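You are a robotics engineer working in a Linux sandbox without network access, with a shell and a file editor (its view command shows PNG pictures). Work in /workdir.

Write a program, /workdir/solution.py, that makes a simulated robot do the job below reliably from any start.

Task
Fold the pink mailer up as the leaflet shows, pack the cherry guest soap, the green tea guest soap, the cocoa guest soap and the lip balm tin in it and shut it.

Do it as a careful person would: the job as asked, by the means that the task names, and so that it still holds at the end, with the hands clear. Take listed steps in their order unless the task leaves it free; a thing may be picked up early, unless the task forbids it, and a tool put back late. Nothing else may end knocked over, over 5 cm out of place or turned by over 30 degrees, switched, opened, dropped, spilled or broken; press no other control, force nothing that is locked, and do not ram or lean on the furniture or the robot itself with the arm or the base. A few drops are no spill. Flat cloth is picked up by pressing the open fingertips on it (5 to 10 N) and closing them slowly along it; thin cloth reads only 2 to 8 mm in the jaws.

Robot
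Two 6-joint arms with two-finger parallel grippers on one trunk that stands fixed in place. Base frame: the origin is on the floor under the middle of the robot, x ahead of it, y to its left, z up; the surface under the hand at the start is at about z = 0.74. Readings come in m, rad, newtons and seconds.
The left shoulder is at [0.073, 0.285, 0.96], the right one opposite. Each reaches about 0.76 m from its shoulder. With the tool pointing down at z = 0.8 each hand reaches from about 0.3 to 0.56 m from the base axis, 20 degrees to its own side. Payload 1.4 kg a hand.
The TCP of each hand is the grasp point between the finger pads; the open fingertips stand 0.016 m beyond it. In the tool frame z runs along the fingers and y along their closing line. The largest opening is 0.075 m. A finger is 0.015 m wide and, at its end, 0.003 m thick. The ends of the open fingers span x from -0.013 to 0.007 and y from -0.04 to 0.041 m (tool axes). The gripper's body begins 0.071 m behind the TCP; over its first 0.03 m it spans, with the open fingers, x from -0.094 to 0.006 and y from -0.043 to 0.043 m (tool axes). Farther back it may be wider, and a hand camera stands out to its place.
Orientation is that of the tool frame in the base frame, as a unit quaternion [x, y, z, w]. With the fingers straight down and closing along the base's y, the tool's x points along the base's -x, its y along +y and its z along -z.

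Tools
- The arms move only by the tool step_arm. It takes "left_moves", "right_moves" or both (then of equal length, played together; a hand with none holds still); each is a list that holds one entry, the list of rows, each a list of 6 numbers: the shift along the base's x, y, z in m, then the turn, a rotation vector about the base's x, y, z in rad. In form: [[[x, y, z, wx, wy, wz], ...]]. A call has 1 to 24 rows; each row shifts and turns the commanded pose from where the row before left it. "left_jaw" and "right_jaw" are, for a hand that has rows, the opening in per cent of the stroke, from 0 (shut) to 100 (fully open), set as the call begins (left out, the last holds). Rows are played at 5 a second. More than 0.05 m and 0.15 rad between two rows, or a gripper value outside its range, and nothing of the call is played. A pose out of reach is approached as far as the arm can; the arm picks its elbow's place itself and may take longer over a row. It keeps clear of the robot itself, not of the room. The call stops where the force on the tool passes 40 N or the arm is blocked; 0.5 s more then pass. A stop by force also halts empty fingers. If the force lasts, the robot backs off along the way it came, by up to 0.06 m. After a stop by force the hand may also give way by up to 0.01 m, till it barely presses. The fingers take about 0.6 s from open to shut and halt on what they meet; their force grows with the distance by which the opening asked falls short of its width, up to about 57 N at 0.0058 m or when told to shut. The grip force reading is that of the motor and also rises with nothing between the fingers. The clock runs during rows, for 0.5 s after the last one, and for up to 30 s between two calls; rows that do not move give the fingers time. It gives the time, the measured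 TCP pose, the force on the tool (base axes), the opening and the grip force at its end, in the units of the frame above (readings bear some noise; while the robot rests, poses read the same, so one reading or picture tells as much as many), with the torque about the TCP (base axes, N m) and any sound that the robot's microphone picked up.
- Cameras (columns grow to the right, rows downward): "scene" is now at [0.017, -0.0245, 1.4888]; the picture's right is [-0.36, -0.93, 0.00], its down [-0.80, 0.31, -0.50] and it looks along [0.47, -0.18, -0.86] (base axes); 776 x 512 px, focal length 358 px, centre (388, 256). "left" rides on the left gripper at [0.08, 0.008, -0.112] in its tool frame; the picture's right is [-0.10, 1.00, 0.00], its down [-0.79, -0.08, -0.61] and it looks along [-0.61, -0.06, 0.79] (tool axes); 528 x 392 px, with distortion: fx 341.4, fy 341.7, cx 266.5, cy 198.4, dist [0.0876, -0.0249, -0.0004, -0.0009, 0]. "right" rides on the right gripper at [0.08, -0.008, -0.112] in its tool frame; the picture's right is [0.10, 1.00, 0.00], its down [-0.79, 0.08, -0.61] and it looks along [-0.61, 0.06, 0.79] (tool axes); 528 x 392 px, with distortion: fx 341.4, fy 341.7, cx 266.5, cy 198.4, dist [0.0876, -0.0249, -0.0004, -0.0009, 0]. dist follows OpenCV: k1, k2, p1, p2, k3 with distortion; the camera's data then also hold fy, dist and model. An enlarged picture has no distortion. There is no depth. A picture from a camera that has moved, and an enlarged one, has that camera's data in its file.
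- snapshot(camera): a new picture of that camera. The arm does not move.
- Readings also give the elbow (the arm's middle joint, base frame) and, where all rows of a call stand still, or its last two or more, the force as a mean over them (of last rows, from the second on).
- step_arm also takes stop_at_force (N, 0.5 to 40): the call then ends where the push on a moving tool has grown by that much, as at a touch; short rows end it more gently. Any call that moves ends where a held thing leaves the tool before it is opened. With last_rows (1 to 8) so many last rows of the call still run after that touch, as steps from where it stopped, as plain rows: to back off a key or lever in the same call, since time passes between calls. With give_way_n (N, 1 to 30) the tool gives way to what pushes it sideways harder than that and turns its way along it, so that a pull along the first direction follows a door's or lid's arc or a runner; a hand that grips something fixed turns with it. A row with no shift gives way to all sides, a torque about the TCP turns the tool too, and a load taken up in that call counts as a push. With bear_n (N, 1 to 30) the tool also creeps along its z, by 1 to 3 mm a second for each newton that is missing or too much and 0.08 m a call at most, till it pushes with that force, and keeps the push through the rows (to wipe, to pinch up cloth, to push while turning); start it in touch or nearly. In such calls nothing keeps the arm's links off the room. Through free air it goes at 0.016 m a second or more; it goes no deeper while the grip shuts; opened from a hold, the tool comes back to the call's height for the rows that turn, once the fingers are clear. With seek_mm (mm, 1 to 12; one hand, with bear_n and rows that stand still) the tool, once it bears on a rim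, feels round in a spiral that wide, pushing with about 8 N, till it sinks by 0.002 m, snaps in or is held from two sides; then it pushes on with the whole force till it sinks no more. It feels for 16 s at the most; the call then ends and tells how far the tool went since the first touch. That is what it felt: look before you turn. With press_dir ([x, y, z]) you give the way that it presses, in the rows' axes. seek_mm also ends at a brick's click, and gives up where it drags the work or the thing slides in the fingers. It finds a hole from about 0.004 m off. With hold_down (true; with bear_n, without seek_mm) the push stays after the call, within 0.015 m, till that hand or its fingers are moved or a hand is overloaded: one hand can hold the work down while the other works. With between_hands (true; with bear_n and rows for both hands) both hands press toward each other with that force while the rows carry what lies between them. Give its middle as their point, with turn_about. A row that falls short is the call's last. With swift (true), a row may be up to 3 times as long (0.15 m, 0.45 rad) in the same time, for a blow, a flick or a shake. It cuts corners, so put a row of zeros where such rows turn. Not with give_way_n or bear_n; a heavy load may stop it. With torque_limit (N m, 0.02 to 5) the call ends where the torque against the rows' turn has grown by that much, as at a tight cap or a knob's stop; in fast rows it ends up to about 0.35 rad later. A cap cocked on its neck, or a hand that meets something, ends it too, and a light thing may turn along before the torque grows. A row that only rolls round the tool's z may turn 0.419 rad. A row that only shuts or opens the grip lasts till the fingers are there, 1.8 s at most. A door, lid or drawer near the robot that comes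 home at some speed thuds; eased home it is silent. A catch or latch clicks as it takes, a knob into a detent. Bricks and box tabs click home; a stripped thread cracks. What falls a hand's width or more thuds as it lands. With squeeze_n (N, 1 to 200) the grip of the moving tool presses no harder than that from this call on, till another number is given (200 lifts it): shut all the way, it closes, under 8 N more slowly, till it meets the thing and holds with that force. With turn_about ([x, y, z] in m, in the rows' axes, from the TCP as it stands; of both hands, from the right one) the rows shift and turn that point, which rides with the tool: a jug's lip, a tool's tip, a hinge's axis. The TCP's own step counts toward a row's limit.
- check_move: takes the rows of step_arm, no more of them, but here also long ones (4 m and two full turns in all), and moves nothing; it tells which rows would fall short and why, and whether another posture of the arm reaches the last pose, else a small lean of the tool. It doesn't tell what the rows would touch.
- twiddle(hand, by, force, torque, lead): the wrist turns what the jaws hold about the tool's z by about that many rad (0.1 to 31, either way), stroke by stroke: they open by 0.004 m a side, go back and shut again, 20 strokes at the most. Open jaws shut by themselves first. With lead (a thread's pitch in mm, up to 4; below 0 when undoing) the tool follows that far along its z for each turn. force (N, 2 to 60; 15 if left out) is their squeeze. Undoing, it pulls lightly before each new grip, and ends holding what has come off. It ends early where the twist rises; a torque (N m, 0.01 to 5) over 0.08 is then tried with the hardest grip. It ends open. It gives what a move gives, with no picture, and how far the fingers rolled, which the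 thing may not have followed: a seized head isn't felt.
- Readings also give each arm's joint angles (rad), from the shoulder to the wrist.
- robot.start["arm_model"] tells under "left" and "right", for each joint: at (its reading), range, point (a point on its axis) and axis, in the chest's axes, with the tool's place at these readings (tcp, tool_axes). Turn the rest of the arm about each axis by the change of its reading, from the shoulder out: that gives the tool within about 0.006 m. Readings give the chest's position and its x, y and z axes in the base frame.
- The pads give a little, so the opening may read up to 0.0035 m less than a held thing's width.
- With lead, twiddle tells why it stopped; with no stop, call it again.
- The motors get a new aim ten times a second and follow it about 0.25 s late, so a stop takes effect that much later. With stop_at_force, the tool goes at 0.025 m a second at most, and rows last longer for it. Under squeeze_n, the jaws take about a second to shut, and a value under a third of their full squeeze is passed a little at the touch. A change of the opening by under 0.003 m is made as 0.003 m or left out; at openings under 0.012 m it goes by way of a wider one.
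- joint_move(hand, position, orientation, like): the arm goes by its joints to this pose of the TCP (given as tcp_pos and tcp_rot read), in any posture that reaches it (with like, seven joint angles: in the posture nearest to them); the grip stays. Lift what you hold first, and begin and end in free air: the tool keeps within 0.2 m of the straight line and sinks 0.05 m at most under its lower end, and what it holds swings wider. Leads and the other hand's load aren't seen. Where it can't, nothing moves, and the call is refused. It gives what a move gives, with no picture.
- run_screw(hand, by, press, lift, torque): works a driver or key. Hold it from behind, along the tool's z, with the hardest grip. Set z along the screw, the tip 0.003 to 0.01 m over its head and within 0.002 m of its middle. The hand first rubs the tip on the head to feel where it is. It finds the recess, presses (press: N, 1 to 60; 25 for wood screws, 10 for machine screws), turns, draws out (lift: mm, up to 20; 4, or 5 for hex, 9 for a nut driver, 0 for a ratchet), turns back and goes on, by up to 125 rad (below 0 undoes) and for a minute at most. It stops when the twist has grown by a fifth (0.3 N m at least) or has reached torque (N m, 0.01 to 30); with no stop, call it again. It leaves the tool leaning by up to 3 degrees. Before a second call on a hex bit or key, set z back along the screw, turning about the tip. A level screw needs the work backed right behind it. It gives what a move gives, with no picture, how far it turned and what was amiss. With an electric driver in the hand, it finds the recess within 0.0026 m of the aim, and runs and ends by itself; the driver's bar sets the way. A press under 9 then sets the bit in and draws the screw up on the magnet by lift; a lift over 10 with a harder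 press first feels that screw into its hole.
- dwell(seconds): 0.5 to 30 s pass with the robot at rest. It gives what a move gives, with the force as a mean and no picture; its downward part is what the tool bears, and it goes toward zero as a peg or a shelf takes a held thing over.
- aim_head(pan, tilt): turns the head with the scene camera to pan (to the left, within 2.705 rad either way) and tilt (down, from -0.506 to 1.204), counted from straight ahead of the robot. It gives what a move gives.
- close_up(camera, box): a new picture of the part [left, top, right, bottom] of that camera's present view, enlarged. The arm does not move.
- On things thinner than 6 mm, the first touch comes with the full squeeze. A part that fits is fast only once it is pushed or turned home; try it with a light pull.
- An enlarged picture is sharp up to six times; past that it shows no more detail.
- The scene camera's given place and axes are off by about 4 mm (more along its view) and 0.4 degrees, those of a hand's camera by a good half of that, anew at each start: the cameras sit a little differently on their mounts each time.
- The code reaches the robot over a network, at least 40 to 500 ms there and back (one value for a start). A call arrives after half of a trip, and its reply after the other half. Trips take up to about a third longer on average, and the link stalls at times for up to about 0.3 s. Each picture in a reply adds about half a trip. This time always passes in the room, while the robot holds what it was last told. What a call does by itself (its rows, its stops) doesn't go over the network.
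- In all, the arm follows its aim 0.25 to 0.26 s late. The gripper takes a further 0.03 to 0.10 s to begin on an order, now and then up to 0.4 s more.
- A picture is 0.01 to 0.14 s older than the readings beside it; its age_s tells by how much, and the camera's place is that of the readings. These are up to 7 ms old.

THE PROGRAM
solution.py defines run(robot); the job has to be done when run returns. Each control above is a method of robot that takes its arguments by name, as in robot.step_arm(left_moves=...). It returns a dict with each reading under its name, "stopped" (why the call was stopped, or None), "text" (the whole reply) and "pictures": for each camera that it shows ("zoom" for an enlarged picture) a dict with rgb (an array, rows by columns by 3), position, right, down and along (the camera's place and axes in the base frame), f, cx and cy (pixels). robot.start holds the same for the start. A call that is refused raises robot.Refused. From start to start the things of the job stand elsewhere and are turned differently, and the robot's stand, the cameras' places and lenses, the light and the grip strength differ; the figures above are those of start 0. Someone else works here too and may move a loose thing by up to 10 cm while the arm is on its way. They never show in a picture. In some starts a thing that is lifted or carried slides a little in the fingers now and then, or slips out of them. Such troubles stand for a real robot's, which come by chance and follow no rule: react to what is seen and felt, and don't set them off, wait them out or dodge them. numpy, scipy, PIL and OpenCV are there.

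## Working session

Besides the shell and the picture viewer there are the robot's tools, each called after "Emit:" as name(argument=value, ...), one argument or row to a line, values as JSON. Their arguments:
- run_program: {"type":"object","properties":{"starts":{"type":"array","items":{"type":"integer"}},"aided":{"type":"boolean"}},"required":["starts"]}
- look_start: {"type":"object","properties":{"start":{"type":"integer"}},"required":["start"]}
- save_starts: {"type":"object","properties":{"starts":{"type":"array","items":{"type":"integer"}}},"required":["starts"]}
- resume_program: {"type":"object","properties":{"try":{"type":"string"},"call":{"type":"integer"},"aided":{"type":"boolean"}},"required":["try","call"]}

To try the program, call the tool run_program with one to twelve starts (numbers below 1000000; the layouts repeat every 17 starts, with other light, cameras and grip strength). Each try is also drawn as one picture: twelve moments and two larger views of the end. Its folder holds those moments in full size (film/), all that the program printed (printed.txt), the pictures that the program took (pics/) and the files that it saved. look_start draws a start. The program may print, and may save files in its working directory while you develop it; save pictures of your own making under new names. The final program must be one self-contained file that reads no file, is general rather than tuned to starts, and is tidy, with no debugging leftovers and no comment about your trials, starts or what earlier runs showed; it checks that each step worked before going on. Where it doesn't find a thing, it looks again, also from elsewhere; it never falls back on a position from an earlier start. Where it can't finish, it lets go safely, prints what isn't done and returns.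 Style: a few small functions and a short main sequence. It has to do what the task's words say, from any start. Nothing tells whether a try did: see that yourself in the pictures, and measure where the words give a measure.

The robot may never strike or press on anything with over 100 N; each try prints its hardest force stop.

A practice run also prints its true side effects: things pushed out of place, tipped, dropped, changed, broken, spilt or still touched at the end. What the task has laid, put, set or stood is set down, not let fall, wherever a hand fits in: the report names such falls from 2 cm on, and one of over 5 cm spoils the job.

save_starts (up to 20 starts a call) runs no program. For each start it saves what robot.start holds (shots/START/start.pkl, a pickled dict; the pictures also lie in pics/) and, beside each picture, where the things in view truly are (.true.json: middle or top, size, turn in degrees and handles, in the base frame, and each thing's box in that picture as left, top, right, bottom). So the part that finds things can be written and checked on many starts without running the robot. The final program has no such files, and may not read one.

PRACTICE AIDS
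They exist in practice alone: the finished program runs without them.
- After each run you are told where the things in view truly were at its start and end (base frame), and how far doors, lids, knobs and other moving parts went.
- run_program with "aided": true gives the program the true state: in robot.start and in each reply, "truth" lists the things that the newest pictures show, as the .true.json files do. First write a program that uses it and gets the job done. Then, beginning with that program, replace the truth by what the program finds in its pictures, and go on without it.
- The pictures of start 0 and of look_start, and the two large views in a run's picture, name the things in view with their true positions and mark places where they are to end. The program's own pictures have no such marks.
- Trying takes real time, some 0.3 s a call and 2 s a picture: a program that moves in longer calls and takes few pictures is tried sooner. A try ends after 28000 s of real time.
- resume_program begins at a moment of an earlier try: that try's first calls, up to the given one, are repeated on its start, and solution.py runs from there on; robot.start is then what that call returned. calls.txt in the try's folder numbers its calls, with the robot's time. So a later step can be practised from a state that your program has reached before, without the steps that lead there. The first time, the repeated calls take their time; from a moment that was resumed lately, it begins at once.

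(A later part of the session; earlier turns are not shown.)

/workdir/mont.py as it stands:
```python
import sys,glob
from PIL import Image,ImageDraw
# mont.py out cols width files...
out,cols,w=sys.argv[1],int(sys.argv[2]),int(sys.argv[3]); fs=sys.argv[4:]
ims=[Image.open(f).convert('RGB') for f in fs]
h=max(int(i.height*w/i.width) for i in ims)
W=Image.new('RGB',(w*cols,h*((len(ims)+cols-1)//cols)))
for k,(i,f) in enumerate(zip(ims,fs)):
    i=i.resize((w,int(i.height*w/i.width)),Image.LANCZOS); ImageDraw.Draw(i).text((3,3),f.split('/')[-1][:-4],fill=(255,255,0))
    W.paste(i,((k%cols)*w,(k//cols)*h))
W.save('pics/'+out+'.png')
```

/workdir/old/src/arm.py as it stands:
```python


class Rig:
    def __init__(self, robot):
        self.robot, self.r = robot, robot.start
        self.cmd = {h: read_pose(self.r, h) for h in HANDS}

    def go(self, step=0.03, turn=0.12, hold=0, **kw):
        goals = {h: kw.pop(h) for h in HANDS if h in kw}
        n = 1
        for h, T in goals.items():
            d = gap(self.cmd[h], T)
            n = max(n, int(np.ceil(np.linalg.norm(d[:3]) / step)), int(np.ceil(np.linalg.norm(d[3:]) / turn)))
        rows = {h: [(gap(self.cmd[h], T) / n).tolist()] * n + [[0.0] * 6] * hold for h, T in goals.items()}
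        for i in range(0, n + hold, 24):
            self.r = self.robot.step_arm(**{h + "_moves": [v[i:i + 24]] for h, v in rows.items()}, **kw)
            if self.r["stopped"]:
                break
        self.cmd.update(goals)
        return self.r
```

```bash
cd /workdir && cat dev.py
```

```text
import glob,pickle,os,copy,time
for _f in sorted(glob.glob('/workdir/src/*.py')): exec(compile(open(_f).read(),_f,'exec'))
np.set_printoptions(precision=1,suppress=True,linewidth=200)
NM={'F':'front','B':'back','LID':'lid','T':'tuck','lo':'left outer','lt':'left top','li':'left inner','ro':'right outer','rt':'right top','ri':'right inner','lfe':'left front ear','rfe':'right front ear','lbe':'left back ear','rbe':'right back ear','lw':'left wing','rw':'right wing'}
SN={v:k for k,v in NM.items()}
def tname(n):
    n=n[12:].replace(' wall','').replace('lid wing','wing'); return 'tuck' if 'tuck' in n else n
def sn(a): return np.sin(np.radians(a))
def cs(a): return np.cos(np.radians(a))
def long(a): return {NM.get(k,k):v for k,v in a.items()}
class Spy:
    def __init__(s,robot,n): s.robot,s.n,s.start,s.Refused=robot,n,robot.start,robot.Refused
    def __getattr__(s,k):
        def f(**kw):
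            s.n+=1
            return getattr(s.robot,k)(**kw)
        return f
class Dev(Rig):
    def __init__(s,robot,start,resume=None):
        Rig.__init__(s,Spy(robot,resume[1] if resume else 0)); s.log=open('log.txt','w'); s.states={}; s.last=None
        cal=pickle.load(open(f'/workdir/cal_{start}.pkl','rb'))
        for h in SIDE: e=cal[h][:17].copy(); e[12:15]*=1e3; s.arms[h].errors=e
        if resume:
            st=pickle.load(open(f'/workdir/runs/{resume[0]}/states.pkl','rb')); s.states={k:v for k,v in st.items() if k<=resume[1]}
            arms,s.M,s.cam,s.angles,s.clutter=copy.deepcopy(s.states[max(s.states)])
            for h in SIDE: s.arms[h].__dict__.update(arms[h])
        else: s.cam={k:v for k,v in robot.start['pictures']['scene'].items() if k!='rgb'}
        s.truth(robot.start)
    def truth(s,r):
        s.seen={}
        for t in r.get('truth') or []:
            if t['name']=='pink mailer':
                s.mt=(t['centre'],t['yaw'],t['tilt'])
                if not getattr(s,'frozen',0) and t['tilt']<3: s.M=pose([*np.array(t['centre'][:2])*1e3,740],rot(Z,t['yaw']+90))
            elif 'now' in t: s.seen[tname(t['name'])]=t['now']
            elif 'board' in t['name']: s.clutter[t['name']]=prism([(-40,-100),(40,-100),(40,100),(-40,100)],0,26)@inv(pose([*np.array(t['centre'][:2])*1e3,740],rot(Z,t['yaw'])))
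        s.changed={k:v for k,v in s.seen.items() if abs(v-s.angles.get(k,0))>.4}
        s.angles.update(s.changed)
    def at(s,h): return (inv(s.M)@s.arms[h].tip())[:3,3]
    def note(s,tag='',hands=()):
        o=f"{s.robot.n} {tag} "+' '.join(f"{h[0]}{s.at(h)} P{s.arms[h].push()@s.M[:3,:3]}"+(f" w{s.arms[h].opening:.1f}/{s.reply[h+'_finger_force']:.0f}" if s.arms[h].opening>1 else '') for h in hands)
        o+=' '+' '.join(f'{SN.get(k,k)}={v:g}' for k,v in s.changed.items())
        if s.last!=getattr(s,'mt',None): o+=f' M{s.mt}'; s.last=s.mt
        if hands:
            if s.reply['stopped']: o+=f" STOP {s.reply['stopped'][:260]}"
            for k,v in s.reply.items():
                if 'sound' in k or 'micro' in k or 'reach' in k or 'heard' in k: o+=f' [{k}: {v}]'
        print(o,file=s.log,flush=True)
        s.states[s.robot.n]=copy.deepcopy(({h:vars(a) for h,a in s.arms.items()},s.M,s.cam,s.angles,s.clutter)); pickle.dump(s.states,open('states.pkl','wb'))
    def play(s,paths,tag='',**kw):
        ok=Rig.play(s,paths,**kw); s.truth(s.reply); s.note(tag,list(paths))
        if any('out of reach' in k for k in s.reply): raise Exception('reach')
        return ok
    def q(s,h,p,R): return s.arms[h].solve(s.M@pose(p,R))
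    def mv(s,h,p,R,tag='',F=(0,0,0),**kw):
        return s.go(h,s.arms[h].leaning(s.q(h,p,R),s.M[:3,:3]@F),tag=tag,**kw)
    def fly(s,h,p,R,jaw=None): s.travel(h,s.q(h,p,R),jaw)
    def press(s,h,F,tag='press',q=None,**kw):
        a=s.arms[h]; s.go(h,a.leaning(a.q if q is None else q,s.M[:3,:3]@F),tag=tag,**kw)
    def servo(s,h,p,R,tag='',n=1,cap=12,**kw):
        a=s.arms[h]
        for i in range(n):
            s.go(h,s.q(h,p,R)+(a.aim-a.q)*(1 if i else .9),tag=tag,**kw)
            if norm(a.push())>cap: return False
            if norm(s.at(h)-p)<1.5: break
        return True
    def hold(s,h,p,R,N=20,jaw=0,up=30):
        s.fly(h,(*p,up),R,jaw); s.mv(h,(*p,6),R); s.mv(h,(*p,0),R,F=[0,0,-5]); s.press(h,[0,0,-N])
    def look(s,p=(0,0,30),half=130):
        c=s.cam; q=(apply(s.M,p)-np.array(c['position'])*1e3)@np.array([c['right'],c['down'],c['along']]).T; x,y=q[:2]/q[2]*c['f']+[c['cx'],c['cy']]; k=half/q[2]*c['f']
        s.truth(s.robot.close_up(camera='scene',box=[int(max(x-1.5*k,0)),int(max(y-k,0)),int(min(x+1.5*k,776)),int(min(y+k,512))])); s.note('look')
    def snap(s,c='scene'): s.truth(s.robot.snapshot(camera=c)); s.note('snap')
    def pt(s,name,p,**kw): return apply(frames(np.eye(4),{**s.angles,**long(kw)})[NM.get(name,name)],p)
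    def pick(s,h,keys,pref=None,opening=0,other=True,skip=(),cands=None):
        "keys: (tip, angles[, turn])"
        R=ANY_WAY if cands is None else np.array(cands)
        sc=np.zeros(len(R)) if pref is None else pref(R)
        idx=np.nonzero(sc>-50)[0]; m=np.full((len(idx),5),999.)
        for k in keys:
            P=k[0](R[idx]) if callable(k[0]) else k[0]
            m=np.minimum(m,s.room(h,s.q(h,P,(k[2] if len(k)>2 else np.eye(3))@R[idx]),opening,long(k[1]),[NM.get(k,k) for k in skip],other))
        v=np.minimum(m/[12,25,15,12,30],1).min(1)*10+sc[idx]+np.minimum(m/[30,50,30,30,60],1).sum(1)*.3
        i=v.argmax(); B=R[idx[i]]
        print('   pick',h,f'lean {np.degrees(np.arccos(-B[2,2])):.0f} toward {np.degrees(np.arctan2(B[1,2],B[0,2])):.0f} x-az {np.degrees(np.arctan2(B[1,0],B[0,0])):.0f}',m[i],file=s.log,flush=True)
        return B
    def pinch(s,h,A,d,R0,tilt,w=63,N=22,S=12,look=False,slide=8):
        "A: tip place of inner finger (2d), d: unit direction toward the edge"
        d=np.array([*d,0.]); ax=np.cross(d,Z); A=np.array([*A,3.]); arm=s.arms[h]
        def at(a,w,dz=0): Rt=rot(ax,a); return A+Rt@d*w/2+[0,0,dz],Rt@R0
        s.fly(h,*at(-2.5,w,30),jaw=75); s.servo(h,*at(-2.5,w,10),n=3)
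        s.mv(h,*at(-2.5,w,0),F=[0,0,-6]); s.mv(h,*at(-2.5,w,0),F=[0,0,-N])
        s.go(h,jaw=w-slide,rest=3,squeeze_n=200); s.go(h,jaw=0,rest=4,squeeze_n=S)
        w2=arm.opening; A=A+d*(w-w2-2); side=np.sign(R0[:,1]@d)
        for a in np.linspace(0,tilt,4)[1:]:
            s.go(h,arm.leaning(s.q(h,*at(a,w2+2)),[0,0,-N],[0,-side*w2/2,0],s.M[:3,:3]@ax*150),tag=f'tilt{a:.0f}',turn=.1)
        if look: s.look(at(0,w)[0],90)
        s.mv(h,*at(tilt,w2,3),'open',jaw=75,rest=2); 
        p,R=at(tilt,w2,10); s.mv(h,p-R[:,2]*25,R,'off')
TWO=[rot(Z,y)@rot(Y,l)@DOWN for y in range(0,360,15) for l in range(-50,51,10)]

def drag(s,h,P,R,goal,N=8):
    s.hold(h,P,R,N=N,jaw=75); a=s.arms[h]; T=a.tip(); D=goal@inv(s.M); d=gap(s.M,goal); way=[]
    for f in np.linspace(0,1,5)[1:]:
        Mi=pose(s.M[:3,3]+f*d[:3],spin(f*d[3:])@s.M[:3,:3]); way.append(a.leaning(a.solve(Mi@inv(s.M)@T),np.r_[d[:2]/norm(d[:2])*N*.45*(f<1),-N]))
    s.go(h,*way,tag='drag',step=15)
def arc(s,h,hold,R,panel,P,angs,Rad,T,N,ff=.5,tag='',off=np.zeros(3),**kw):
    a=s.arms[h]; b=s.arms[OTHER[h]]; name=NM.get(panel,panel); par,at,ax,_=PANELS[name]; A=[];B=[]
    for an,r,t in zip(angs,np.broadcast_to(Rad,len(angs)),np.broadcast_to(T,len(angs))):
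        p=s.pt(panel,P,**{panel:an}); c=s.pt(par,[*at,1.5]); w=frames(np.eye(4),s.angles)[par][:3,:3]@ax
        rad=p-c; rad-=w*(rad@w); rad/=norm(rad); F=s.M[:3,:3]@(-r*rad+t*np.cross(w,rad))
        A.append(a.leaning(s.q(h,p+off,R),F,R.T@-off)); B.append(b.leaning(hold,[*(-ff*F[:2]),-N]))
    return s.play({h:A,OTHER[h]:B},tag=tag or f'arc{angs[-1]}',**kw)
Dev.drag=drag; Dev.arc=arc

def pinch(s,h,E,d,R0,tilt,N,S,Rp,L=63,M=250,steps=(10,20,30,38),inset=8):
    "E: point on the edge (2d), d: outward unit direction"
    d=np.array([*d,0.]); ax=np.cross(d,Z); arm=s.arms[h]; side=np.sign(R0[:,1]@d); W=s.M[:3,:3]; name=None
    A=np.array([*E,3.])-d*(L+inset)
    def at(a,w,dz=0): Rt=rot(ax,a); return A+Rt@d*w/2+[0,0,dz],Rt@R0
    s.fly(h,*at(-2.5,75,25),jaw=75); s.servo(h,*at(-2.5,75,9),n=3)
    s.go(h,arm.leaning(s.q(h,*at(-2.5,75)),[0,0,-6],[0,-side*18,0]))
    w=L+inset
    s.go(h,arm.leaning(s.q(h,*at(-2.5,w)),[0,0,-N],[0,-side*24,0]),arm.leaning(s.q(h,*at(-2.5,w)),[0,0,-N]-W@d*Rp,[0,-side*30,0]),rest=1)
    s.go(h,jaw=0,rest=5,squeeze_n=S,tag=f'N{N} S{S} R{Rp}')
    for a in steps:
        s.go(h,arm.leaning(s.q(h,*at(a,w)),[0,0,-N]-W@d*Rp,[0,-side*w/2,0],W@ax*M*min(1,a/25)),tag=f'tilt{a:.0f}',turn=.06)
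        if arm.opening<40: break
    s.go(h,s.q(h,*at(a,w,3)),jaw=75,rest=1); p,R=at(a,w,10); s.mv(h,p-R[:,2]*20,R,'off')
Dev.pinch=pinch

HOLDS=np.array([tool(y,l,t) for l in range(0,51,10) for t in range(0,360 if l else 1,20) for y in range(0,360,30)])
def lean_many(h,q,F):
    fr=chain(h,q); sg=SIDE[h]
    J=np.stack([np.cross(f[:,:3,:3]@ax,fr[6][:,:3,3]-f[:,:3,3]) for f,ax in zip(fr,(-sg*Z,Y,Y,Y,-sg*X,-sg*Z))],1)
    return J@np.array(F,float)/STIFFNESS
def holder(s,h,spots,keys,N=15,skip=(),opening=0):
    "keys: (q of the other arm, its opening, angles)"
    a=s.arms[h]; b=s.arms[OTHER[h]]; t0=time.time()
    P=np.array([(*p[:2],3.) for p in spots]); cost=np.repeat([p[2] if len(p)>2 else 0 for p in spots],len(HOLDS))
    T=pose(P[:,None],HOLDS[None]).reshape(-1,4,4); q=a.solve(s.M@T)
    dq=lean_many(h,q,[0,0,-N]); lag=abs(dq[:,3:5]).max(1)
    ok=(np.minimum(q-LOW,HIGH-q).min(1)>.12)&(np.minimum(q+dq-LOW,HIGH-q-dq).min(1)>.08)&(lag<.135); T,q,dq,lag,cost=T[ok],q[ok],dq[ok],lag[ok],cost[ok]
    m=np.full((len(q),5),999.); B=a.balls(q,opening); C=spheres(h,q+dq,opening)
    for qo,op,ang in keys:
        m=np.minimum(m,s.room(h,q,opening,long(ang),skip,False)); m[:,4]=np.minimum(m[:,4],np.minimum(arm_gap(B,b.balls(qo,op))+5,arm_gap(C,spheres(b.hand,qo,op))))
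    v=np.minimum(m/[15,25,12,10,35],1).min(1)*10+np.minimum(m/[30,50,30,30,60],1).sum(1)*.3-lag*5-cost
    i=v.argmax(); R=T[i,:3,:3]
    print('   holder',h,T[i,:2,3],f'lean {np.degrees(np.arccos(-R[2,2])):.0f} toward {np.degrees(np.arctan2(R[1,2],R[0,2])):.0f} lag {lag[i]:.2f}',m[i],f'{time.time()-t0:.1f}s',file=s.log,flush=True)
    return T[i,:2,3],R
def hold(s,h,p,R,N=15,jaw=0,up=25):
    a=s.arms[h]; s.fly(h,(*p,up),R,jaw); s.go(h,s.q(h,(*p,9),R)+(a.aim-a.q)*.5)
    s.go(h,a.leaning(s.q(h,(*p,2),R),[0,0,-4]),step=4,turn=.02); s.press(h,[0,0,-N],step=8,turn=.06); return a.q
Dev.holder=holder; Dev.hold=hold

class Walk:
    def __init__(k,g,h,E,d,R0,w=40):
        k.g,k.h,k.E,k.d,k.R0,k.w=g,h,np.array([*E,1.]),np.array([*d,0.]),R0,w; side=np.sign(R0[:,1]@k.d)
        k.S=np.array([6,side*w/2,0]); k.L=np.array([-6,side*w/2,0]); k.ax=np.cross(k.d,Z)
    def ori(k,psi,gam,lam): R0=k.R0; return rot(k.ax,-lam)@rot(np.cross(R0[:,0],Z),-gam)@rot(np.cross(R0[:,0],-k.d),-psi)@R0
    def q(k,p,R,pt): return k.g.q(k.h,p-R@pt,R)
    def step(k,p,R,F,tag,pt,hq=None,N=15,**kw):
        g=k.g; arm=g.arms[k.h]; F=g.M[:3,:3]@np.array(F,float); P={k.h:[arm.leaning(k.q(p,R,pt),F,pt)]}
        if hq is not None: P[OTHER[k.h]]=[g.arms[OTHER[k.h]].leaning(hq,[*(-.4*F[:2]),-N])]
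        g.play(P,tag=tag,**{'step':6,'turn':.08,**kw})
        T=inv(g.M)@arm.tip(); print('      S',apply(T,k.S),'L',apply(T,k.L),file=g.log)
    def run(k,Rad=4,lift=10,lam=32,hq=None,N=15,gam=25):
        g,h,E,d,L=k.g,k.h,k.E,k.d,k.L; arm=g.arms[h]; R=k.ori(7,0,6)
        g.servo(h,E+d*8+[0,0,10]-R@L,R,n=2)
        g.go(h,arm.leaning(k.q(E+d*6-Z,R,L),[0,0,-3],L),step=4,turn=.02)
        k.step(E-Z,R,-d*Rad-2*Z,'butt',L,hq,N,rest=1)
        k.step(E+lift*Z,R,-d*Rad+.5*Z,'lift',L,hq,N)
        k.step(E+lift*Z,k.ori(7,gam,6),-d*Rad+.5*Z,'roll',L,hq,N)
        k.step(E+(lift-3)*Z,k.ori(0,gam,lam),-d*Rad+.5*Z,'lean',L,hq,N)

class Fake:
    Refused=Exception
    def __init__(s,n):
        s.start=pickle.load(open(f'/workdir/shots/{n}/start.pkl','rb'))
        import json; j=json.load(open(f'/workdir/shots/{n}/pics/000_scene.true.json')); s.start['truth']=j if isinstance(j,list) else j.get('things',j)
def offline(n):
    import sys; os.makedirs('/tmp/off',exist_ok=True); os.chdir('/tmp/off')
    g=Dev(Fake(n),14); g.log=sys.stdout
    for a in g.arms.values(): a.errors[:]=0
    return g

def trial(k,hq,N,Rad=5,lift=8,psi=7,gam=25,lam0=6,lam=30,psi2=-3,sg=1,turn=.14,pre=0):
    "sg=1: L leads and S drops; -1: S leads and L drops"
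    g,h,E,d=k.g,k.h,k.E,k.d; arm=g.arms[h]; o=g.arms[OTHER[h]]; A,B=(k.L,k.S)[::sg]; W=g.M[:3,:3]
    ori=lambda p,ga,l:k.ori(sg*p,sg*ga,l)
    lean=lambda p,R,F,pt:arm.leaning(k.q(p,R,pt),W@np.array(F,float),pt)
    R=ori(psi,pre,lam0); log=g.log; g.log=open('detail.txt','a')
    g.go(h,k.q(E+d*10+10*Z,R,A))
    g.go(h,lean(E+d*7-Z,R,[0,0,-3],A),step=4,turn=.02)
    H=o.leaning(hq,[*(.4*Rad*(W@d)[:2]),-N])
    g.play({h:[lean(E-Z,R,-d*Rad-2*Z,A)],o.hand:[H]},step=8,turn=.06); z0=apply(inv(g.M)@arm.tip(),A)
    F=-d*Rad+.5*Z; top=E+lift*Z
    way=[lean(top,R,F+3*Z,A),lean(top,ori(psi,gam,lam0),F+2*Z,A),lean(top,ori(psi2,gam,lam),F*.6+2*Z,A)]
    g.go(h,*way,turn=turn); b1=g.angles.get('back',0); p1=apply(inv(g.M)@arm.tip(),B)
    g.go(h,lean(E+2*Z,ori(psi2,gam,lam),-d*3,B),step=10); b2=g.angles.get('back',0); p2=apply(inv(g.M)@arm.tip(),B)
    g.go(h,k.q(E+d*20+8*Z,ori(psi2,gam,lam),B))
    g.log=log; print(f'R{Rad} lift{lift} psi{psi} gam{gam} lam0={lam0} sg{sg} pre{pre}: butt',z0,'walk',b1,p1,'under',b2,p2,'rest',g.angles.get('back',0),g.angles.get('front',0),g.mt,file=log,flush=True)

def pinch2(s,h,E,d,R0,N,S,L=60,inset=7,M=70,steps=(10,25,40,55),fly=True):
    d=np.array([*d,0.]); ax=np.cross(d,Z); arm=s.arms[h]; side=np.sign(R0[:,1]@d); W=s.M[:3,:3]
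    A=np.array([*E,3.])-d*(L+inset); w=L+inset
    def at(a,w,dz=0): Rt=rot(ax,a); return A+Rt@d*w/2+[0,0,dz],Rt@R0
    if fly: s.fly(h,*at(-2.5,75,25),jaw=75)
    s.servo(h,*at(-2.5,75,9),n=2)
    s.go(h,arm.leaning(s.q(h,*at(-2.5,75,-1)),[0,0,-5]),step=4,turn=.02)
    s.go(h,arm.leaning(s.q(h,*at(-2.5,75)),[0,0,-N],[0,-side*24,0]),step=8,turn=.06)
    s.go(h,arm.leaning(s.q(h,*at(-2.5,w)),[0,0,-N],[0,-side*24,0]),jaw=0,rest=6,squeeze_n=S,tag=f'N{N} S{S}')
    for a in steps:
        r=L*np.array([cs(a),sn(a)])+[inset,0]; t=np.degrees(np.arctan2(r[1],r[0]))
        s.go(h,arm.leaning(s.q(h,*at(t,norm(r))),[0,0,-N],[0,-side*w/2,0],W@ax*M*min(1,a/25)),tag=f'tilt{a:.0f}',turn=.08)
        if arm.opening<40: break
    s.go(h,s.q(h,*at(t,w,3)),jaw=75,rest=1,squeeze_n=200); p,R=at(t,w,10); s.mv(h,p-R[:,2]*30,R,'off')
Dev.pinch2=pinch2

def cam(k,hq,N,Rad=3,psi=8,gam=30,lam0=9,lam=32,psi2=-3,sg=1,turn=.08,Fz=2,pan='back',lift=0):
    g,h,E,d=k.g,k.h,k.E*[1,1,0],k.d; arm=g.arms[h]; o=g.arms[OTHER[h]]; A,B=(k.L,k.S)[::sg]; W=g.M[:3,:3]
    ori=lambda p,ga,l:k.ori(sg*p,sg*ga,l)
    lean=lambda p,R,F,pt:arm.leaning(k.q(p,R,pt),W@np.array(F,float),pt)
    R=ori(psi,0,lam0); log=g.log; g.log=open('detail.txt','a')
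    g.go(h,k.q(E+d*14+8*Z,R,A),jaw=k.w)
    g.go(h,lean(E+d*9-Z,R,[0,0,-3],A),step=5,turn=.03)
    H=o.leaning(hq,[*(.4*Rad*(W@d)[:2]),-N]); F=-d*(Rad+.4*Fz)-Fz*Z
    g.play({h:[lean(E-Z,R,F,A)],o.hand:[H]},step=8,turn=.06); T=inv(g.M)@arm.tip(); z0=apply(T,A); P=apply(T,B)
< truncated lines 228-267 >
... for z,xs,y in ((0,(-6,6),3),(-10,(-14,6),4),(-20,(-23,6),5.5),(-30,(-31,6),7),(-42,(-41,6),11)) for x in xs for s_ in (1,-1)],float)
def key(g,panel,P,st,also=(),cost=None,back=0,Rs=ANY_WAY,face=-1):
    "the closed fingers under a panel"
    T=part(g,panel,st); W=g.M[:3,:3]; R=W@Rs; Rl=T[:3,:3].T@R; pts=np.array([*P,0])+FING@Rl.transpose(0,2,1)
    ins=np.min([(pts[...,:2]@PRISMS[NM.get(n,n)][:8,:2].T+PRISMS[NM.get(n,n)][:8,3]).max(-1) for n in (panel,*also)],0)<2
    t=np.where(ins,-face*pts[...,2],-99).max(1)+back
    tip=np.c_[np.tile(P,(len(R),1)),face*t+(3 if face>0 else 0)]
    c=np.where(-face*Rl[:,2,2]>-.72,0,np.inf)+t/40+(0 if cost is None else cost(Rs))
    return dict(T=pose(apply(T,tip),R),c=c,st=long(st),n=-face*T[:3,2])
def sweep(g,h,keys,opening=0,other=False,skip=(),K=150,wd=1.5):
    a=g.arms[h]; best=None; t0=time.time()
    for k in keys:
        q=a.solve(k['T']); ok=(np.minimum(q-LOW,HIGH-q).min(1)>.08)&np.isfinite(k['c']); q=q[ok]; idx=np.nonzero(ok)[0]
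        m=g.room(h,q,k.get('w',opening),k['st'],[NM.get(n,n) for n in k.get('skip',skip)],other); c=worry(m)+k['c'][ok]
        if best is not None:
            D=(q*q).sum(1)[:,None]+(pq*pq).sum(1)-2*q@pq.T; D=D*wd+best; frm=D.argmin(1); c=c+D.min(1)
        else: frm=np.zeros(len(q),int)
        top=np.argsort(c)[:K*4]; best,pq=c[top],q[top]; k.update(q=pq,frm=frm[top],m=m[top],idx=idx[top])
    i=0; out=[]
    for k in keys[::-1]:
        R=g.M[:3,:3].T@k['T'][k['idx'][i],:3,:3]; out.append((k['q'][i],f"lean {np.degrees(np.arccos(-R[2,2])):.0f} to {np.degrees(np.arctan2(R[1,2],R[0,2])):.0f} x{np.degrees(np.arctan2(R[1,0],R[0,0])):.0f} {k['m'][i]}")); i=k['frm'][i]
    print(f'   sweep {h} cost {best[0]:.1f} {time.time()-t0:.1f}s',*['\n       '+o[1] for o in out[::-1]],file=g.log,flush=True)
    return [o[0] for o in out[::-1]],best[0]
def back_keys(g,h,B0):
    s=SIDE[h]; wn=h+' wing'; ks=[key(g,'lid',(195,s*175),{'B':B0},(wn,),back=0)]
    ks=[key(g,'lid',(195,s*v),{'B':B,'LID':L},(wn,),back=bk) for B,L,v,bk in ((B0,0,125,8),(B0+12,6,115,0),(50,13,108,0),(72,13,98,0),(92,13,85,0),(108,13,78,0))]
    return ks

def ear_keys(g,h,end,st={}):
    s=SIDE[h]; n=f'{h} {end} ear'; sg=1 if end=='back' else -1
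    return [key(g,n,(sg*(64+hh),s*(99.8+r)),{**st,n:e},back=bk) for e,hh,r,bk in ((0,32,44,9),(0,32,44,0),(35,34,44,0),(70,36,42,0),(105,36,40,0))]
def ear_keys(g,h,end,st={}):
    s=SIDE[h]; n=f'{h} {end} ear'; sg=1 if end=='back' else -1; B0=g.angles['back']; e0=g.angles.get(n,0)
    return [key(g,n,(sg*(64+hh),s*(99.8+r)),{**st,n:e,**({'B':B} if sg>0 else {})},back=bk) for e,hh,r,bk,B in ((e0,28,44,10,B0),(e0,28,44,0,B0),(25,24,44,0,88),(55,24,44,0,92),(85,28,42,0,90),(120,30,40,0,85))]
def side_R(g,h,lam,pitch,yaw=0): return rot(X,-SIDE[h]*lam)@rot(Y,-pitch)@tool(yaw)
def flap(h,a,b1,b2=None): return {h+' outer':a,h+' top':b1,h+' inner':b1 if b2 is None else b2}
def moved(k,d): return dict(k,T=pose(np.array(d,float))@k['T'])
def sideq(g,o,u,v,z,lam=0,w=0,F=(0,0),pitch=22):
    s=SIDE[o]; R=side_R(g,o,lam,pitch*(1-lam/50)); pt=np.array([0,-s*w/2,0]); q=g.q(o,np.array([u,s*v,z])-R@pt,R)
    return g.arms[o].leaning(q,g.M[:3,:3]@[0,s*F[0],F[1]],pt)
def choose_grip(g,h,name,Gs,states,skip=(),w=40,back=50,other=True,cost=0):
    a=g.arms[h]; Gs=np.array(Gs); sk=[NM.get(n,n) for n in (name,*skip)]
    T0=part(g,name,states[0])@Gs; m=g.room(h,a.solve(T0@pose([0,0,-back])),w,long(states[0]),(),other); m=np.minimum(m,g.room(h,a.solve(T0),w,long(states[0]),sk,other))
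    for st in states: m=np.minimum(m,g.room(h,a.solve(part(g,name,st)@Gs),3,long(st),sk,other))
    c=worry(m)+cost; i=c.argmin(); print('   grip',h,name,Gs[i,:2,3],f'ang {np.degrees(np.arctan2(Gs[i,1,2],Gs[i,0,2])):.0f} flip {Gs[i,2,1]:.0f} cost {c[i]:.1f}',m[i],file=g.log,flush=True)
    return Gs[i]
def take(g,h,name,G,st={},w=40,back=50):
    a=g.arms[h]; T=part(g,name,st)@G
    g.travel(h,a.solve(T@pose([0,0,-back])),jaw=w); g.go(h,a.solve(T),step=20); g.go(h,jaw=0,rest=2,squeeze_n=200,tag='grip')
def drop(g,h,w=30,back=55):
    a=g.arms[h]; g.go(h,a.q); g.go(h,jaw=w,rest=1); g.go(h,a.solve(a.tip()@pose([0,0,-back])),tag='let go')

def sync(g):
    g.frozen=0; g.truth(g.reply); g.frozen=1
def held(g,h,name='F'): return inv(part(g,name,{}))@g.arms[h].tip()
def ears(g,o,G):
    h=OTHER[o]; arm=g.arms[o]
    g.go(h,*carry(g,h,'F',G,[{'F':88}],F=[0,0,-9]),tag='press')
    for end in ('front','back'):
        ks=ear_keys(g,o,end); qs,c=sweep(g,o,ks,other=True)
        g.travel(o,arm.solve(arm.tip(qs[0])@pose([0,0,-35])),jaw=0); g.go(o,qs[0])
        g.go(o,*[arm.leaning(q,k['n']*2) for q,k in zip(qs[2:],ks[2:])],step=20,tag=end)
        g.go(o,arm.solve(pose([0,0,45])@arm.tip()@pose([0,0,-25])),tag='off')
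def lift_flap(g,o,G):
    h=OTHER[o]; arm=g.arms[o]; s=SIDE[o]; c=o[0]
    up={'floor':g.M@about([0,-s*237,0],rot(X,s*8)),'F':62}
    g.go(h,*carry(g,h,'F',G,[{'F':62}],F=[0,0,-2]),*carry(g,h,'F',G,[up]),tag='roll')
    n=c+'i'; P=(-42,s*215); al=(c+'o',c+'t'); cost=lambda R:abs(R[:,0,1])*1.5
    k0=key(g,n,P,up,al,cost,back=6)
    ks=[moved(k0,g.M[:3,:3]@[0,s*38,0]),k0,key(g,n,P,{'F':62,**flap(o,14,0)},al,cost)]+[key(g,n,(-42,s*v),{'F':F,**flap(o,a,3)},al,cost) for a,v,F in ((35,212,62),(55,208,65),(75,205,72))]
    qs,_=sweep(g,o,ks,other=True,skip=(c+'fe',c+'be'))
    g.angles['floor']=up['floor']; g.travel(o,qs[0],jaw=0); del g.angles['floor']; g.go(o,qs[1])
    g.play({h:carry(g,h,'F',G,[{'F':62}],F=[0,0,-9]),o:[arm.leaning(qs[2],ks[2]['n']*1.5)]},step=10,tag='down')
    for q,k in zip(qs[3:],ks[3:]):
        g.play({h:carry(g,h,'F',G,[{'F':k['st']['front']}],F=-k['n']@g.M[:3,:3]*[1,1,0]*1.5+[0,0,-9]),o:[arm.leaning(q,k['n']*1.5)]},step=15,tag='up')

def pkey(g,P,st,normal,Rs=ANY_WAY,cost=0):
    "closed fingertips at P (box frame), pushing along normal"
    R=g.M[:3,:3]@Rs; d=Rs[:,:,2]@normal
    return dict(T=pose(apply(g.M,P),R),c=np.where(d>-.1,0,np.inf)+cost,st=long(st),n=g.M[:3,:3]@normal)
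def back_ear_keys(g,h):
    s=SIDE[h]; n=f'{h} back ear'; B0=g.angles['back']; ks=[key(g,n,(92,s*143.8),{n:g.angles.get(n,0),'B':B0},back=10)]
    for u,v,B in ((68,142,75),(48,135,75),(42,115,65),(42,82,58)):
        d=np.array([u-64,38.5]); nn=d@[-sn(B),cs(B)]; e=np.degrees(np.arctan2(nn,v-99.8)); st={n:e,'B':B}
        ks.append(pkey(g,(u,s*v,40),st,g.M[:3,:3].T@part(g,n,st)[:3,2]))
    return ks
def ears(g,o,G):
    h=OTHER[o]; arm=g.arms[o]
    g.go(h,*carry(g,h,'F',G,[{'F':72}],F=[0,0,-9]),tag='press')
    for end in ('front','back'):
        ks=ear_keys(g,o,end) if end=='front' else back_ear_keys(g,o); qs,c=sweep(g,o,ks,other=True)
        g.travel(o,arm.solve(arm.tip(qs[0])@pose([0,0,-35])),jaw=0); g.go(o,qs[0])
        g.go(o,*[arm.leaning(q,k['n']*2) for q,k in zip(qs[1:],ks[1:])],step=20,tag=end)
        g.go(o,arm.solve(pose([0,0,45])@arm.tip()@pose([0,0,-25])),tag='off')
def lift_flap(g,o,G):
    h=OTHER[o]; arm=g.arms[o]; s=SIDE[o]; c=o[0]
    up={'floor':g.M@about([0,-s*103,0],rot(X,s*13)),'F':62}
    g.go(h,*carry(g,h,'F',G,[{'F':62}],F=[0,0,-2]),*carry(g,h,'F',G,[up],F=[0,0,-3],T=[s*100,0,0]),tag='roll')
    n=c+'i'; al=(c+'o',c+'t'); cost=lambda R:abs(R[:,0,1])*1.5
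    ks=[key(g,n,(-42,s*v),{'F':F,**flap(o,a,3)},al,cost) for a,v,F in ((17,210,62),(35,212,62),(55,208,65),(75,205,72))]
    qs,_=sweep(g,o,ks,other=True,skip=(c+'fe',c+'be'))
    g.angles['floor']=up['floor']; g.travel(o,arm.solve(arm.tip(qs[0])@pose([0,0,-45])),jaw=0); del g.angles['floor']; g.go(o,qs[0])
    g.go(h,*carry(g,h,'F',G,[{'F':62}],F=[0,0,-9]),step=15,tag='down')
    for q,k in zip(qs[1:],ks[1:]):
        g.play({h:carry(g,h,'F',G,[{'F':k['st']['front']}],F=-k['n']@g.M[:3,:3]*[1,1,0]*1.5+[0,0,-9]),o:[arm.leaning(q,k['n']*1.5)]},step=15,tag='up')

def rollq(g,o,v,z,pitch,lam=0,w=75,F=(0,0),uf=-65.5,chk=True):
    s=SIDE[o]; R=rot(X,-s*lam)@rot(Y,-pitch)@tool(-90*s); pt=np.array([0,s*w/2,0])
    q=g.q(o,np.array([uf+(w if w else 37.5)*cs(pitch),s*v,z])-R@pt,R)
    if chk: print('    ',v,z,g.room(o,q,w,skip=[NM[o[0]+k] for k in ('o','t','i','fe','be')]+['front']),file=g.log)
    return g.arms[o].leaning(q,g.M[:3,:3]@[0,s*F[0],F[1]],pt)
def glide(g,h,q,n=4):
    a=g.arms[h]; A=a.tip(a.aim); d=gap(A,a.tip(q))
    return [a.solve(pose(A[:3,3]+f*d[:3],spin(f*d[3:])@A[:3,:3])) for f in np.linspace(0,1,n+1)[1:]]

def rollq(g,o,u,v,z,az,pitch,lam=0,w=75,F=(0,0),chk=True):
    "az: 0 = straddling the side wall, 90 = second finger toward the front; (u,v,z) is the rolling fingertip"
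    s=SIDE[o]; R=rot(X,-s*lam)@rot(Y,-pitch)@tool(s*az); pt=np.array([0,-s*w/2,0])
    if u is None: u=-64+w*abs(R[0,1])+6*abs(R[0,0])
    q=g.q(o,np.array([u,s*v,z])-R@pt,R)
    if chk: print('    ',round(u),v,z,'2nd',np.array([u,s*v,z])-2*R@pt,g.room(o,q,w,skip=[NM[o[0]+k] for k in ('o','t','i','fe','be')]+['front']),file=g.log)
    return g.arms[o].leaning(q,g.M[:3,:3]@[0,s*F[0],F[1]],pt)

def pickR(g,h,cands,pts,w,skip=(),st={},other=True,off=(0,0,0)):
    "cands: (label, R[, cost]); pts: tip places"
    R=np.array([c[1] for c in cands]); T=pose(np.array(pts,float)[:,None]-R@np.array(off,float),R[None])
    m=g.room(h,g.arms[h].solve(g.M@T),w,long(st),[NM.get(k,k) for k in skip],other).min(0); c=worry(m)+np.array([k[2] if len(k)>2 else 0 for k in cands]); i=c.argmin()
    print('   pick',h,cands[i][0],f'{c[i]:.1f}',m[i],file=g.log,flush=True); return R[i]
def ori(s,az,pitch,lam): return rot(X,-s*lam)@rot(Y,-pitch)@tool(s*az)
def seat(g,o,v=99.5):
    s=SIDE[o]; arm=g.arms[o]
    R=pickR(g,o,[((az,p),ori(s,az,p,0),p/50) for az in (70,90,110,-70,-90,-110) for p in (0,10,20)],[(-15,s*v,68)],0)
    g.travel(o,g.q(o,(-15,s*v,92),R),jaw=0); g.servo(o,(-15,s*v,76),R,n=2)
    for N in (6,15,24):
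        g.go(o,arm.leaning(g.q(o,(-15,s*v,67),R),[0,0,-N]),step=6,turn=.04,rest=1,tag=f'N{N}')
    leave(g,o)

def things(g):
    return {t['name']:pose([*np.array(t['centre'])*1e3],rot(Z,t['yaw']+90)) for t in g.reply['truth'] if 'soap' in t['name'] or 'tin' in t['name']}
def pack(g,h,name,T,slot):
    a=g.arms[h]; tin='tin' in name; w=38 if tin else 42
    Gs=np.array([pose(rot(Y,-p)@[0,0,-6*0]+[0,0,-3],rot(Z,y0)@rot(Y,-p)@tool(f)) for p in range(0,46,5) for f in (0,180) for y0 in (range(0,360,20) if tin else (0,180))])
    ps=np.array([p for p in range(0,46,5) for f in (0,180) for y0 in (range(0,360,20) if tin else (0,180))])
    sk=list(g.clutter); m1=np.minimum(g.room(h,a.solve(T@Gs),70,skip=sk),g.room(h,a.solve(pose(90*Z)@T@Gs),70,skip=sk)); best=None
    for y in (range(0,360,20) if tin else (0,180)):
        S=g.M@pose([*slot,12],rot(Z,y)); m=np.minimum(m1,np.minimum(g.room(h,a.solve(S@Gs),w+6),g.room(h,a.solve(pose(80*Z)@S@Gs),w+6))); c=worry(m)+ps/60; i=c.argmin()
        if best is None or c[i]<best[0]: best=c[i],Gs[i],S,m[i],ps[i]
    c,G,S,m,p=best; print('   pack',name,f'{c:.1f} pitch {p}',m,file=g.log)
    g.travel(h,a.solve(pose(50*Z)@T@G),jaw=70); g.go(h,a.solve(T@G),step=20); g.go(h,jaw=0,rest=4,squeeze_n=15,tag='grip')
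    g.go(h,a.solve(pose(90*Z)@T@G)); g.travel(h,a.solve(pose(90*Z)@S@G)); g.go(h,a.solve(pose(10*Z)@S@G),step=20)
    g.go(h,a.leaning(a.solve(S@G),[0,0,-2]),step=6); g.go(h,jaw=w+7,rest=2); g.go(h,a.solve(pose(90*Z)@S@G),tag='out')
def wing(g,o):
    h=OTHER[o]; s=SIDE[o]; arm=g.arms[o]
    G=choose_grip(g,h,'F',[grip((-105,-s*v),s*a,f) for v in (30,45) for a in (-20,-10,0,10,20,30,40) for f in (1,-1)],[{}],other=False,cost=0)
    take(g,h,'F',G); G=held(g,h); g.go(h,*carry(g,h,'F',G,[{}],F=[0,0,-10]),tag='press'); n=o+' wing'
    ks=[key(g,n,(127.3+d,s*(91.4+r)),{n:e},back=bk) for e,d,r,bk in ((0,62,44,10),(0,62,44,0),(35,62,44,0),(70,62,44,0),(105,62,42,0),(138,62,40,0))]
    qs,c=sweep(g,o,ks,other=True)
    g.travel(o,arm.solve(arm.tip(qs[0])@pose([0,0,-35])),jaw=0); g.go(o,qs[0])
    g.go(o,*[arm.leaning(q,k['n']*2) for q,k in zip(qs[2:],ks[2:])],step=20,tag='wing'); g.look((0,0,130),200)
    g.go(o,*qs[-2:2:-1],arm.solve(arm.tip(qs[3])@pose([0,0,-45])),tag='off'); drop(g,h); g.snap(); sync(g)
def hold_front(g,h,goal=None,N=10):
    s=SIDE[h]
    G=choose_grip(g,h,'F',[grip((-105,s*v),-s*a,f) for v in (35,50) for a in (20,30,40) for f in (1,-1)],[{}]+([{'floor':goal}] if goal is not None else []),other=False,cost=0)
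    take(g,h,'F',G); sync(g); G=held(g,h)
    if goal is not None: g.go(h,*carry(g,h,'F',G,[{'floor':goal}],F=[0,0,-2]),tag='shift',step=15); g.snap(); sync(g); G=held(g,h)
    g.go(h,*carry(g,h,'F',G,[{}],F=[0,0,-N]),tag='press')
def wing(g,o):
    s=SIDE[o]; arm=g.arms[o]; n=o+' wing'
    ks=[key(g,n,(127.3+d,s*(91.4+r)),{n:e},back=bk) for e,d,r,bk in ((0,62,44,10),(0,62,44,0),(35,62,44,0),(70,62,44,0),(105,62,42,0),(138,62,40,0))]
    qs,c=sweep(g,o,ks,other=True)
    g.travel(o,arm.solve(arm.tip(qs[0])@pose([0,0,-35])),jaw=0); g.go(o,qs[0])
    for q,k in zip(qs[2:],ks[2:]): g.go(o,arm.leaning(q,k['n']*2.5),step=20,tag='wing')
    g.go(o,*qs[-2:2:-1],arm.solve(arm.tip(qs[3])@pose([0,0,-45])),tag='off'); g.snap(); sync(g)
def hold_tuck(g,h,sts=({'T':8},),N=9):
    s=SIDE[h]; a=g.arms[h]
    G=choose_grip(g,h,'T',[grip((283,s*v),180+s*an,f) for v in (0,25) for an in range(-10,51,10) for f in (1,-1)],sts,w=40,back=45,skip=('LID',),other=False)
    take(g,h,'T',G,sts[0],w=45,back=45); g.go(h,*carry(g,h,'T',G,sts[:1],F=[0,0,-N]),tag='strut'); return G
def hold_strip(g,h,N=13):
    s=SIDE[h]
    R=pickR(g,h,[((az,p,l),ori(s,az,p,l),abs(l-28)/20) for az in (0,180) for p in (0,15,30) for l in (25,35)],[(-25,s*100.5,68)],0,other=False)
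    g.travel(h,g.q(h,(-25,s*103,95),R),jaw=0); g.servo(h,(-25,s*100.5,73),R,n=3)
    g.go(h,g.arms[h].leaning(g.q(h,(-25,s*100.5,65),R),[0,0,-4]),step=4,turn=.02); g.press(h,[0,0,-N],step=8,turn=.06)
def vq(g,o,L,t,p,az,a=32,v=0,w=None,F=0):
    s=SIDE[o]; d=lambda f:np.array([-sn(f),0,cs(f)]); C=np.array([64,v,64.8])+123.7*d(L); P1=C-a*d(L)-1.5*d(L+90); c=d(90+p)
    b,w_=np.linalg.solve(np.c_[-d(L+t),c][::2],(C-1.5*d(L+t+90)-P1)[::2]); w=w or w_
    R=ori(s,az,p,0); q=g.q(o,P1+c*w/2,R); print('    V',L,t,f'b={b:.0f} w={w:.0f}',g.room(o,q,w,long({'LID':L,'T':t}),['lid','tuck']),file=g.log)
    return g.arms[o].leaning(q,g.M[:3,:3]@d(L+90)*F,R.T@(-c*w/2)),w
def wing(g,o,peak=147):
    s=SIDE[o]; arm=g.arms[o]; n=o+' wing'
    ks=[key(g,n,(127.3+d,s*(91.4+r)),{n:e},back=bk) for e,d,r,bk in ((0,62,44,10),(0,62,44,0),(35,62,44,0),(70,62,44,0),(110,62,42,0),(peak,62,40,0))]
    qs,c=sweep(g,o,ks,other=True)
    g.travel(o,arm.solve(arm.tip(qs[0])@pose([0,0,-35])),jaw=0)
    g.go(o,qs[0],*[arm.leaning(q,k['n']*2.5) for q,k in zip(qs[2:],ks[2:])],step=20,tag='wing',rest=20)
    g.go(o,*qs[-2:2:-1],arm.solve(arm.tip(qs[3])@pose([0,0,-45])),tag='off'); sync(g)
def vq(g,o,L,t,p,az,b=38,v=0,gapw=0,F=(0,0,0)):
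    s=SIDE[o]; d=lambda f:np.array([-sn(f),0,cs(f)]); C=np.array([64,v,64.8])+123.7*d(L); P2=C+b*d(L+t)+1.5*d(L+t-90); c=d(90+p)
    w=max(((P2-C)@d(L+90)+1.5)/(c@d(L+90)),(P2-C)@c+1.5)+gapw; q=g.q(o,P2-c*w/2,ori(s,az,p,0))
    return g.arms[o].leaning(q,g.M[:3,:3]@F),w,g.room(o,q,w,long({'LID':L,'T':t}),['lid','tuck'])
```

```bash
cd /workdir && cat solution.py && cat vis.py last.sh
```

```text
exec(open('/workdir/dev.py').read())
class Rec:
    def __init__(s,r): s.r,s.start,s.Refused,s.pics=r,r.start,r.Refused,[]
    def __getattr__(s,k):
        def f(**kw):
            r=getattr(s.r,k)(**kw); s.last=r
            if k=='close_up': s.pics.append((kw['camera'],dict(r),{h:(a.q,a.opening) for h,a in s.g.arms.items()}))
            return r
        return f
def run(robot):
    t0=time.time(); log=open('log.txt','w'); P=lambda *a:print(f'{time.time()%10000:.0f}',*a,file=log,flush=True)
    R=Rec(robot); g=R.g=Rig(R); p=robot.start['pictures']['scene']; g.scene=camera_pose(p)
    v=View(p,g.scene,np.concatenate([a.body() for a in g.arms.values()]))
    g.M,sc=seek_mailer([v],pose([400,-50,TABLE]),{},200,60); P('start',sc)
    def fly(h,q,jaw=None):
        way=g.route(h,q,75); a=g.arms[h]; c0=g.reply['clock']
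        for w in way: ok=g.go(h,w,step=90,turn=.3,swift=True,rest=1,jaw=jaw)
        P('  fly',h,len(way),ok,f"{g.reply['clock']-c0:.1f}s",np.degrees(a.q-a.aim),g.reply['stopped'])
    pk=lambda h:joints(h,pose([300,380*SIDE[h],930],tool(20*SIDE[h])))
    fly('right',pk('right')); sights=[]
    for h in SIDE:
        for q in viewpoints(g,h,9):
            fly(h,q); v=look(g,h); s=place_camera(v,g.M,[20]*3+[.07]*3)
            if s: sights.append((h,g.arms[h].q,*s)); P(h,fit_errors(g,sights))
            else: P(h,'poor')
        fly(h,pk(h))
    look(g,'scene'); look(g,'scene',0)
    for t in R.last.get('truth',[])+robot.start['truth']:
        if ('soap' in t['name'] or 'tin' in t['name']) and 'goal' not in t['name'] and t['name'] not in vars(R):
            vars(R)[t['name']]=1; c=np.array(t['centre'])*1e3; h='left' if c[1]>g.M[1,3] else 'right'; a=g.arms[h]
            Rs=np.array([rot(Z,t['yaw']+y)@rot(Y,-25)@tool(f) for y in (90,-90) for f in (0,180)]); q=a.solve(pose(c+[0,0,90],Rs))
            fly(h,q[worry(g.room(h,q,75)).argmin()]); look(g,h)
    pickle.dump((robot.start,R.pics,sights,g.M,{h:a.errors for h,a in g.arms.items()}),open('rec.pkl','wb')); P('end',g.reply['clock'],time.time()-t0)
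def draw(view,rgb,shape,parts,color=(0,255,0),im=None):
    im=np.ascontiguousarray(rgb[...,::-1]).copy() if im is None else im
    im[view.clear<.5]=(im[view.clear<.5]*.6+[60,0,0]).astype('u1')
    P=inv(view.C)@parts; pts,al=shape.edges(P); ac=unit(np.cross(pts,al))
    (n,l),(f,r)=(shape.cast(P,pts+s*ac) for s in (-.4,.4)); k=(l!=r)&(np.minimum(n,f)>1-5/norm(pts))
    for p in view.pixels(pts[k]): cv2.circle(im,tuple(np.int32(np.clip((p-.5)*8,-9999,29999))),8,color,-1,cv2.LINE_AA,3)
    return im
def sheet(ims,cols,w,name='m'):
    h=int(w*.68); T=[]
    for im in ims:
        k=min(w/im.shape[1],h/im.shape[0]); r=cv2.resize(im,None,fx=k,fy=k,interpolation=cv2.INTER_AREA); t=np.zeros((h,w,3),'u1'); t[:r.shape[0],:r.shape[1]]=r[:h,:w]; T.append(t)
    while len(T)%cols: T.append(T[0]*0)
    cv2.imwrite(f'/workdir/pics/{name}.png',np.vstack([np.hstack(T[i:i+cols]) for i in range(0,len(T),cols)]))
def xyy(M): return np.array([M[0,3],M[1,3],np.degrees(np.arctan2(M[1,0],M[0,0]))])
class F0:
    def __init__(s,st): s.start=st
def load(run):
    st,pics,sights,M,err=pickle.load(open(f'/workdir/runs/{run}/rec.pkl','rb')); g=Rig(F0(st)); g.scene=camera_pose(st['pictures']['scene'])
    t=[t for t in st['truth'] if t['name']=='pink mailer'][0]; g.true=pose([*np.array(t['centre'][:2])*1e3,740],rot(Z,t['yaw']+90)); g.M=g.true
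    def view(k):
        cam,r,qs=pics[k]; p=r['pictures']['zoom']
        for h in SIDE: g.arms[h].q,g.arms[h].opening=qs[h]
        C=g.scene
        if cam!='scene': a=g.arms[cam]; a.q=joints(cam,camera_pose(p)@inv(a.mount)); C=a.camera()
        v=View(p,C,np.concatenate([a.body() for a in g.arms.values()])); v.rgb=p['rgb']; v.cam=cam; return v
    return g,view,pics
d=$(ls -d runs/* | sort | tail -1); echo $d; cat $d/log.txt; f=$(ls $d/pics/*zoom*.png 2>/dev/null | grep -v /000_); [ -n "$f" ] && python3 mont.py m ${1:-2} ${2:-600} $f
```

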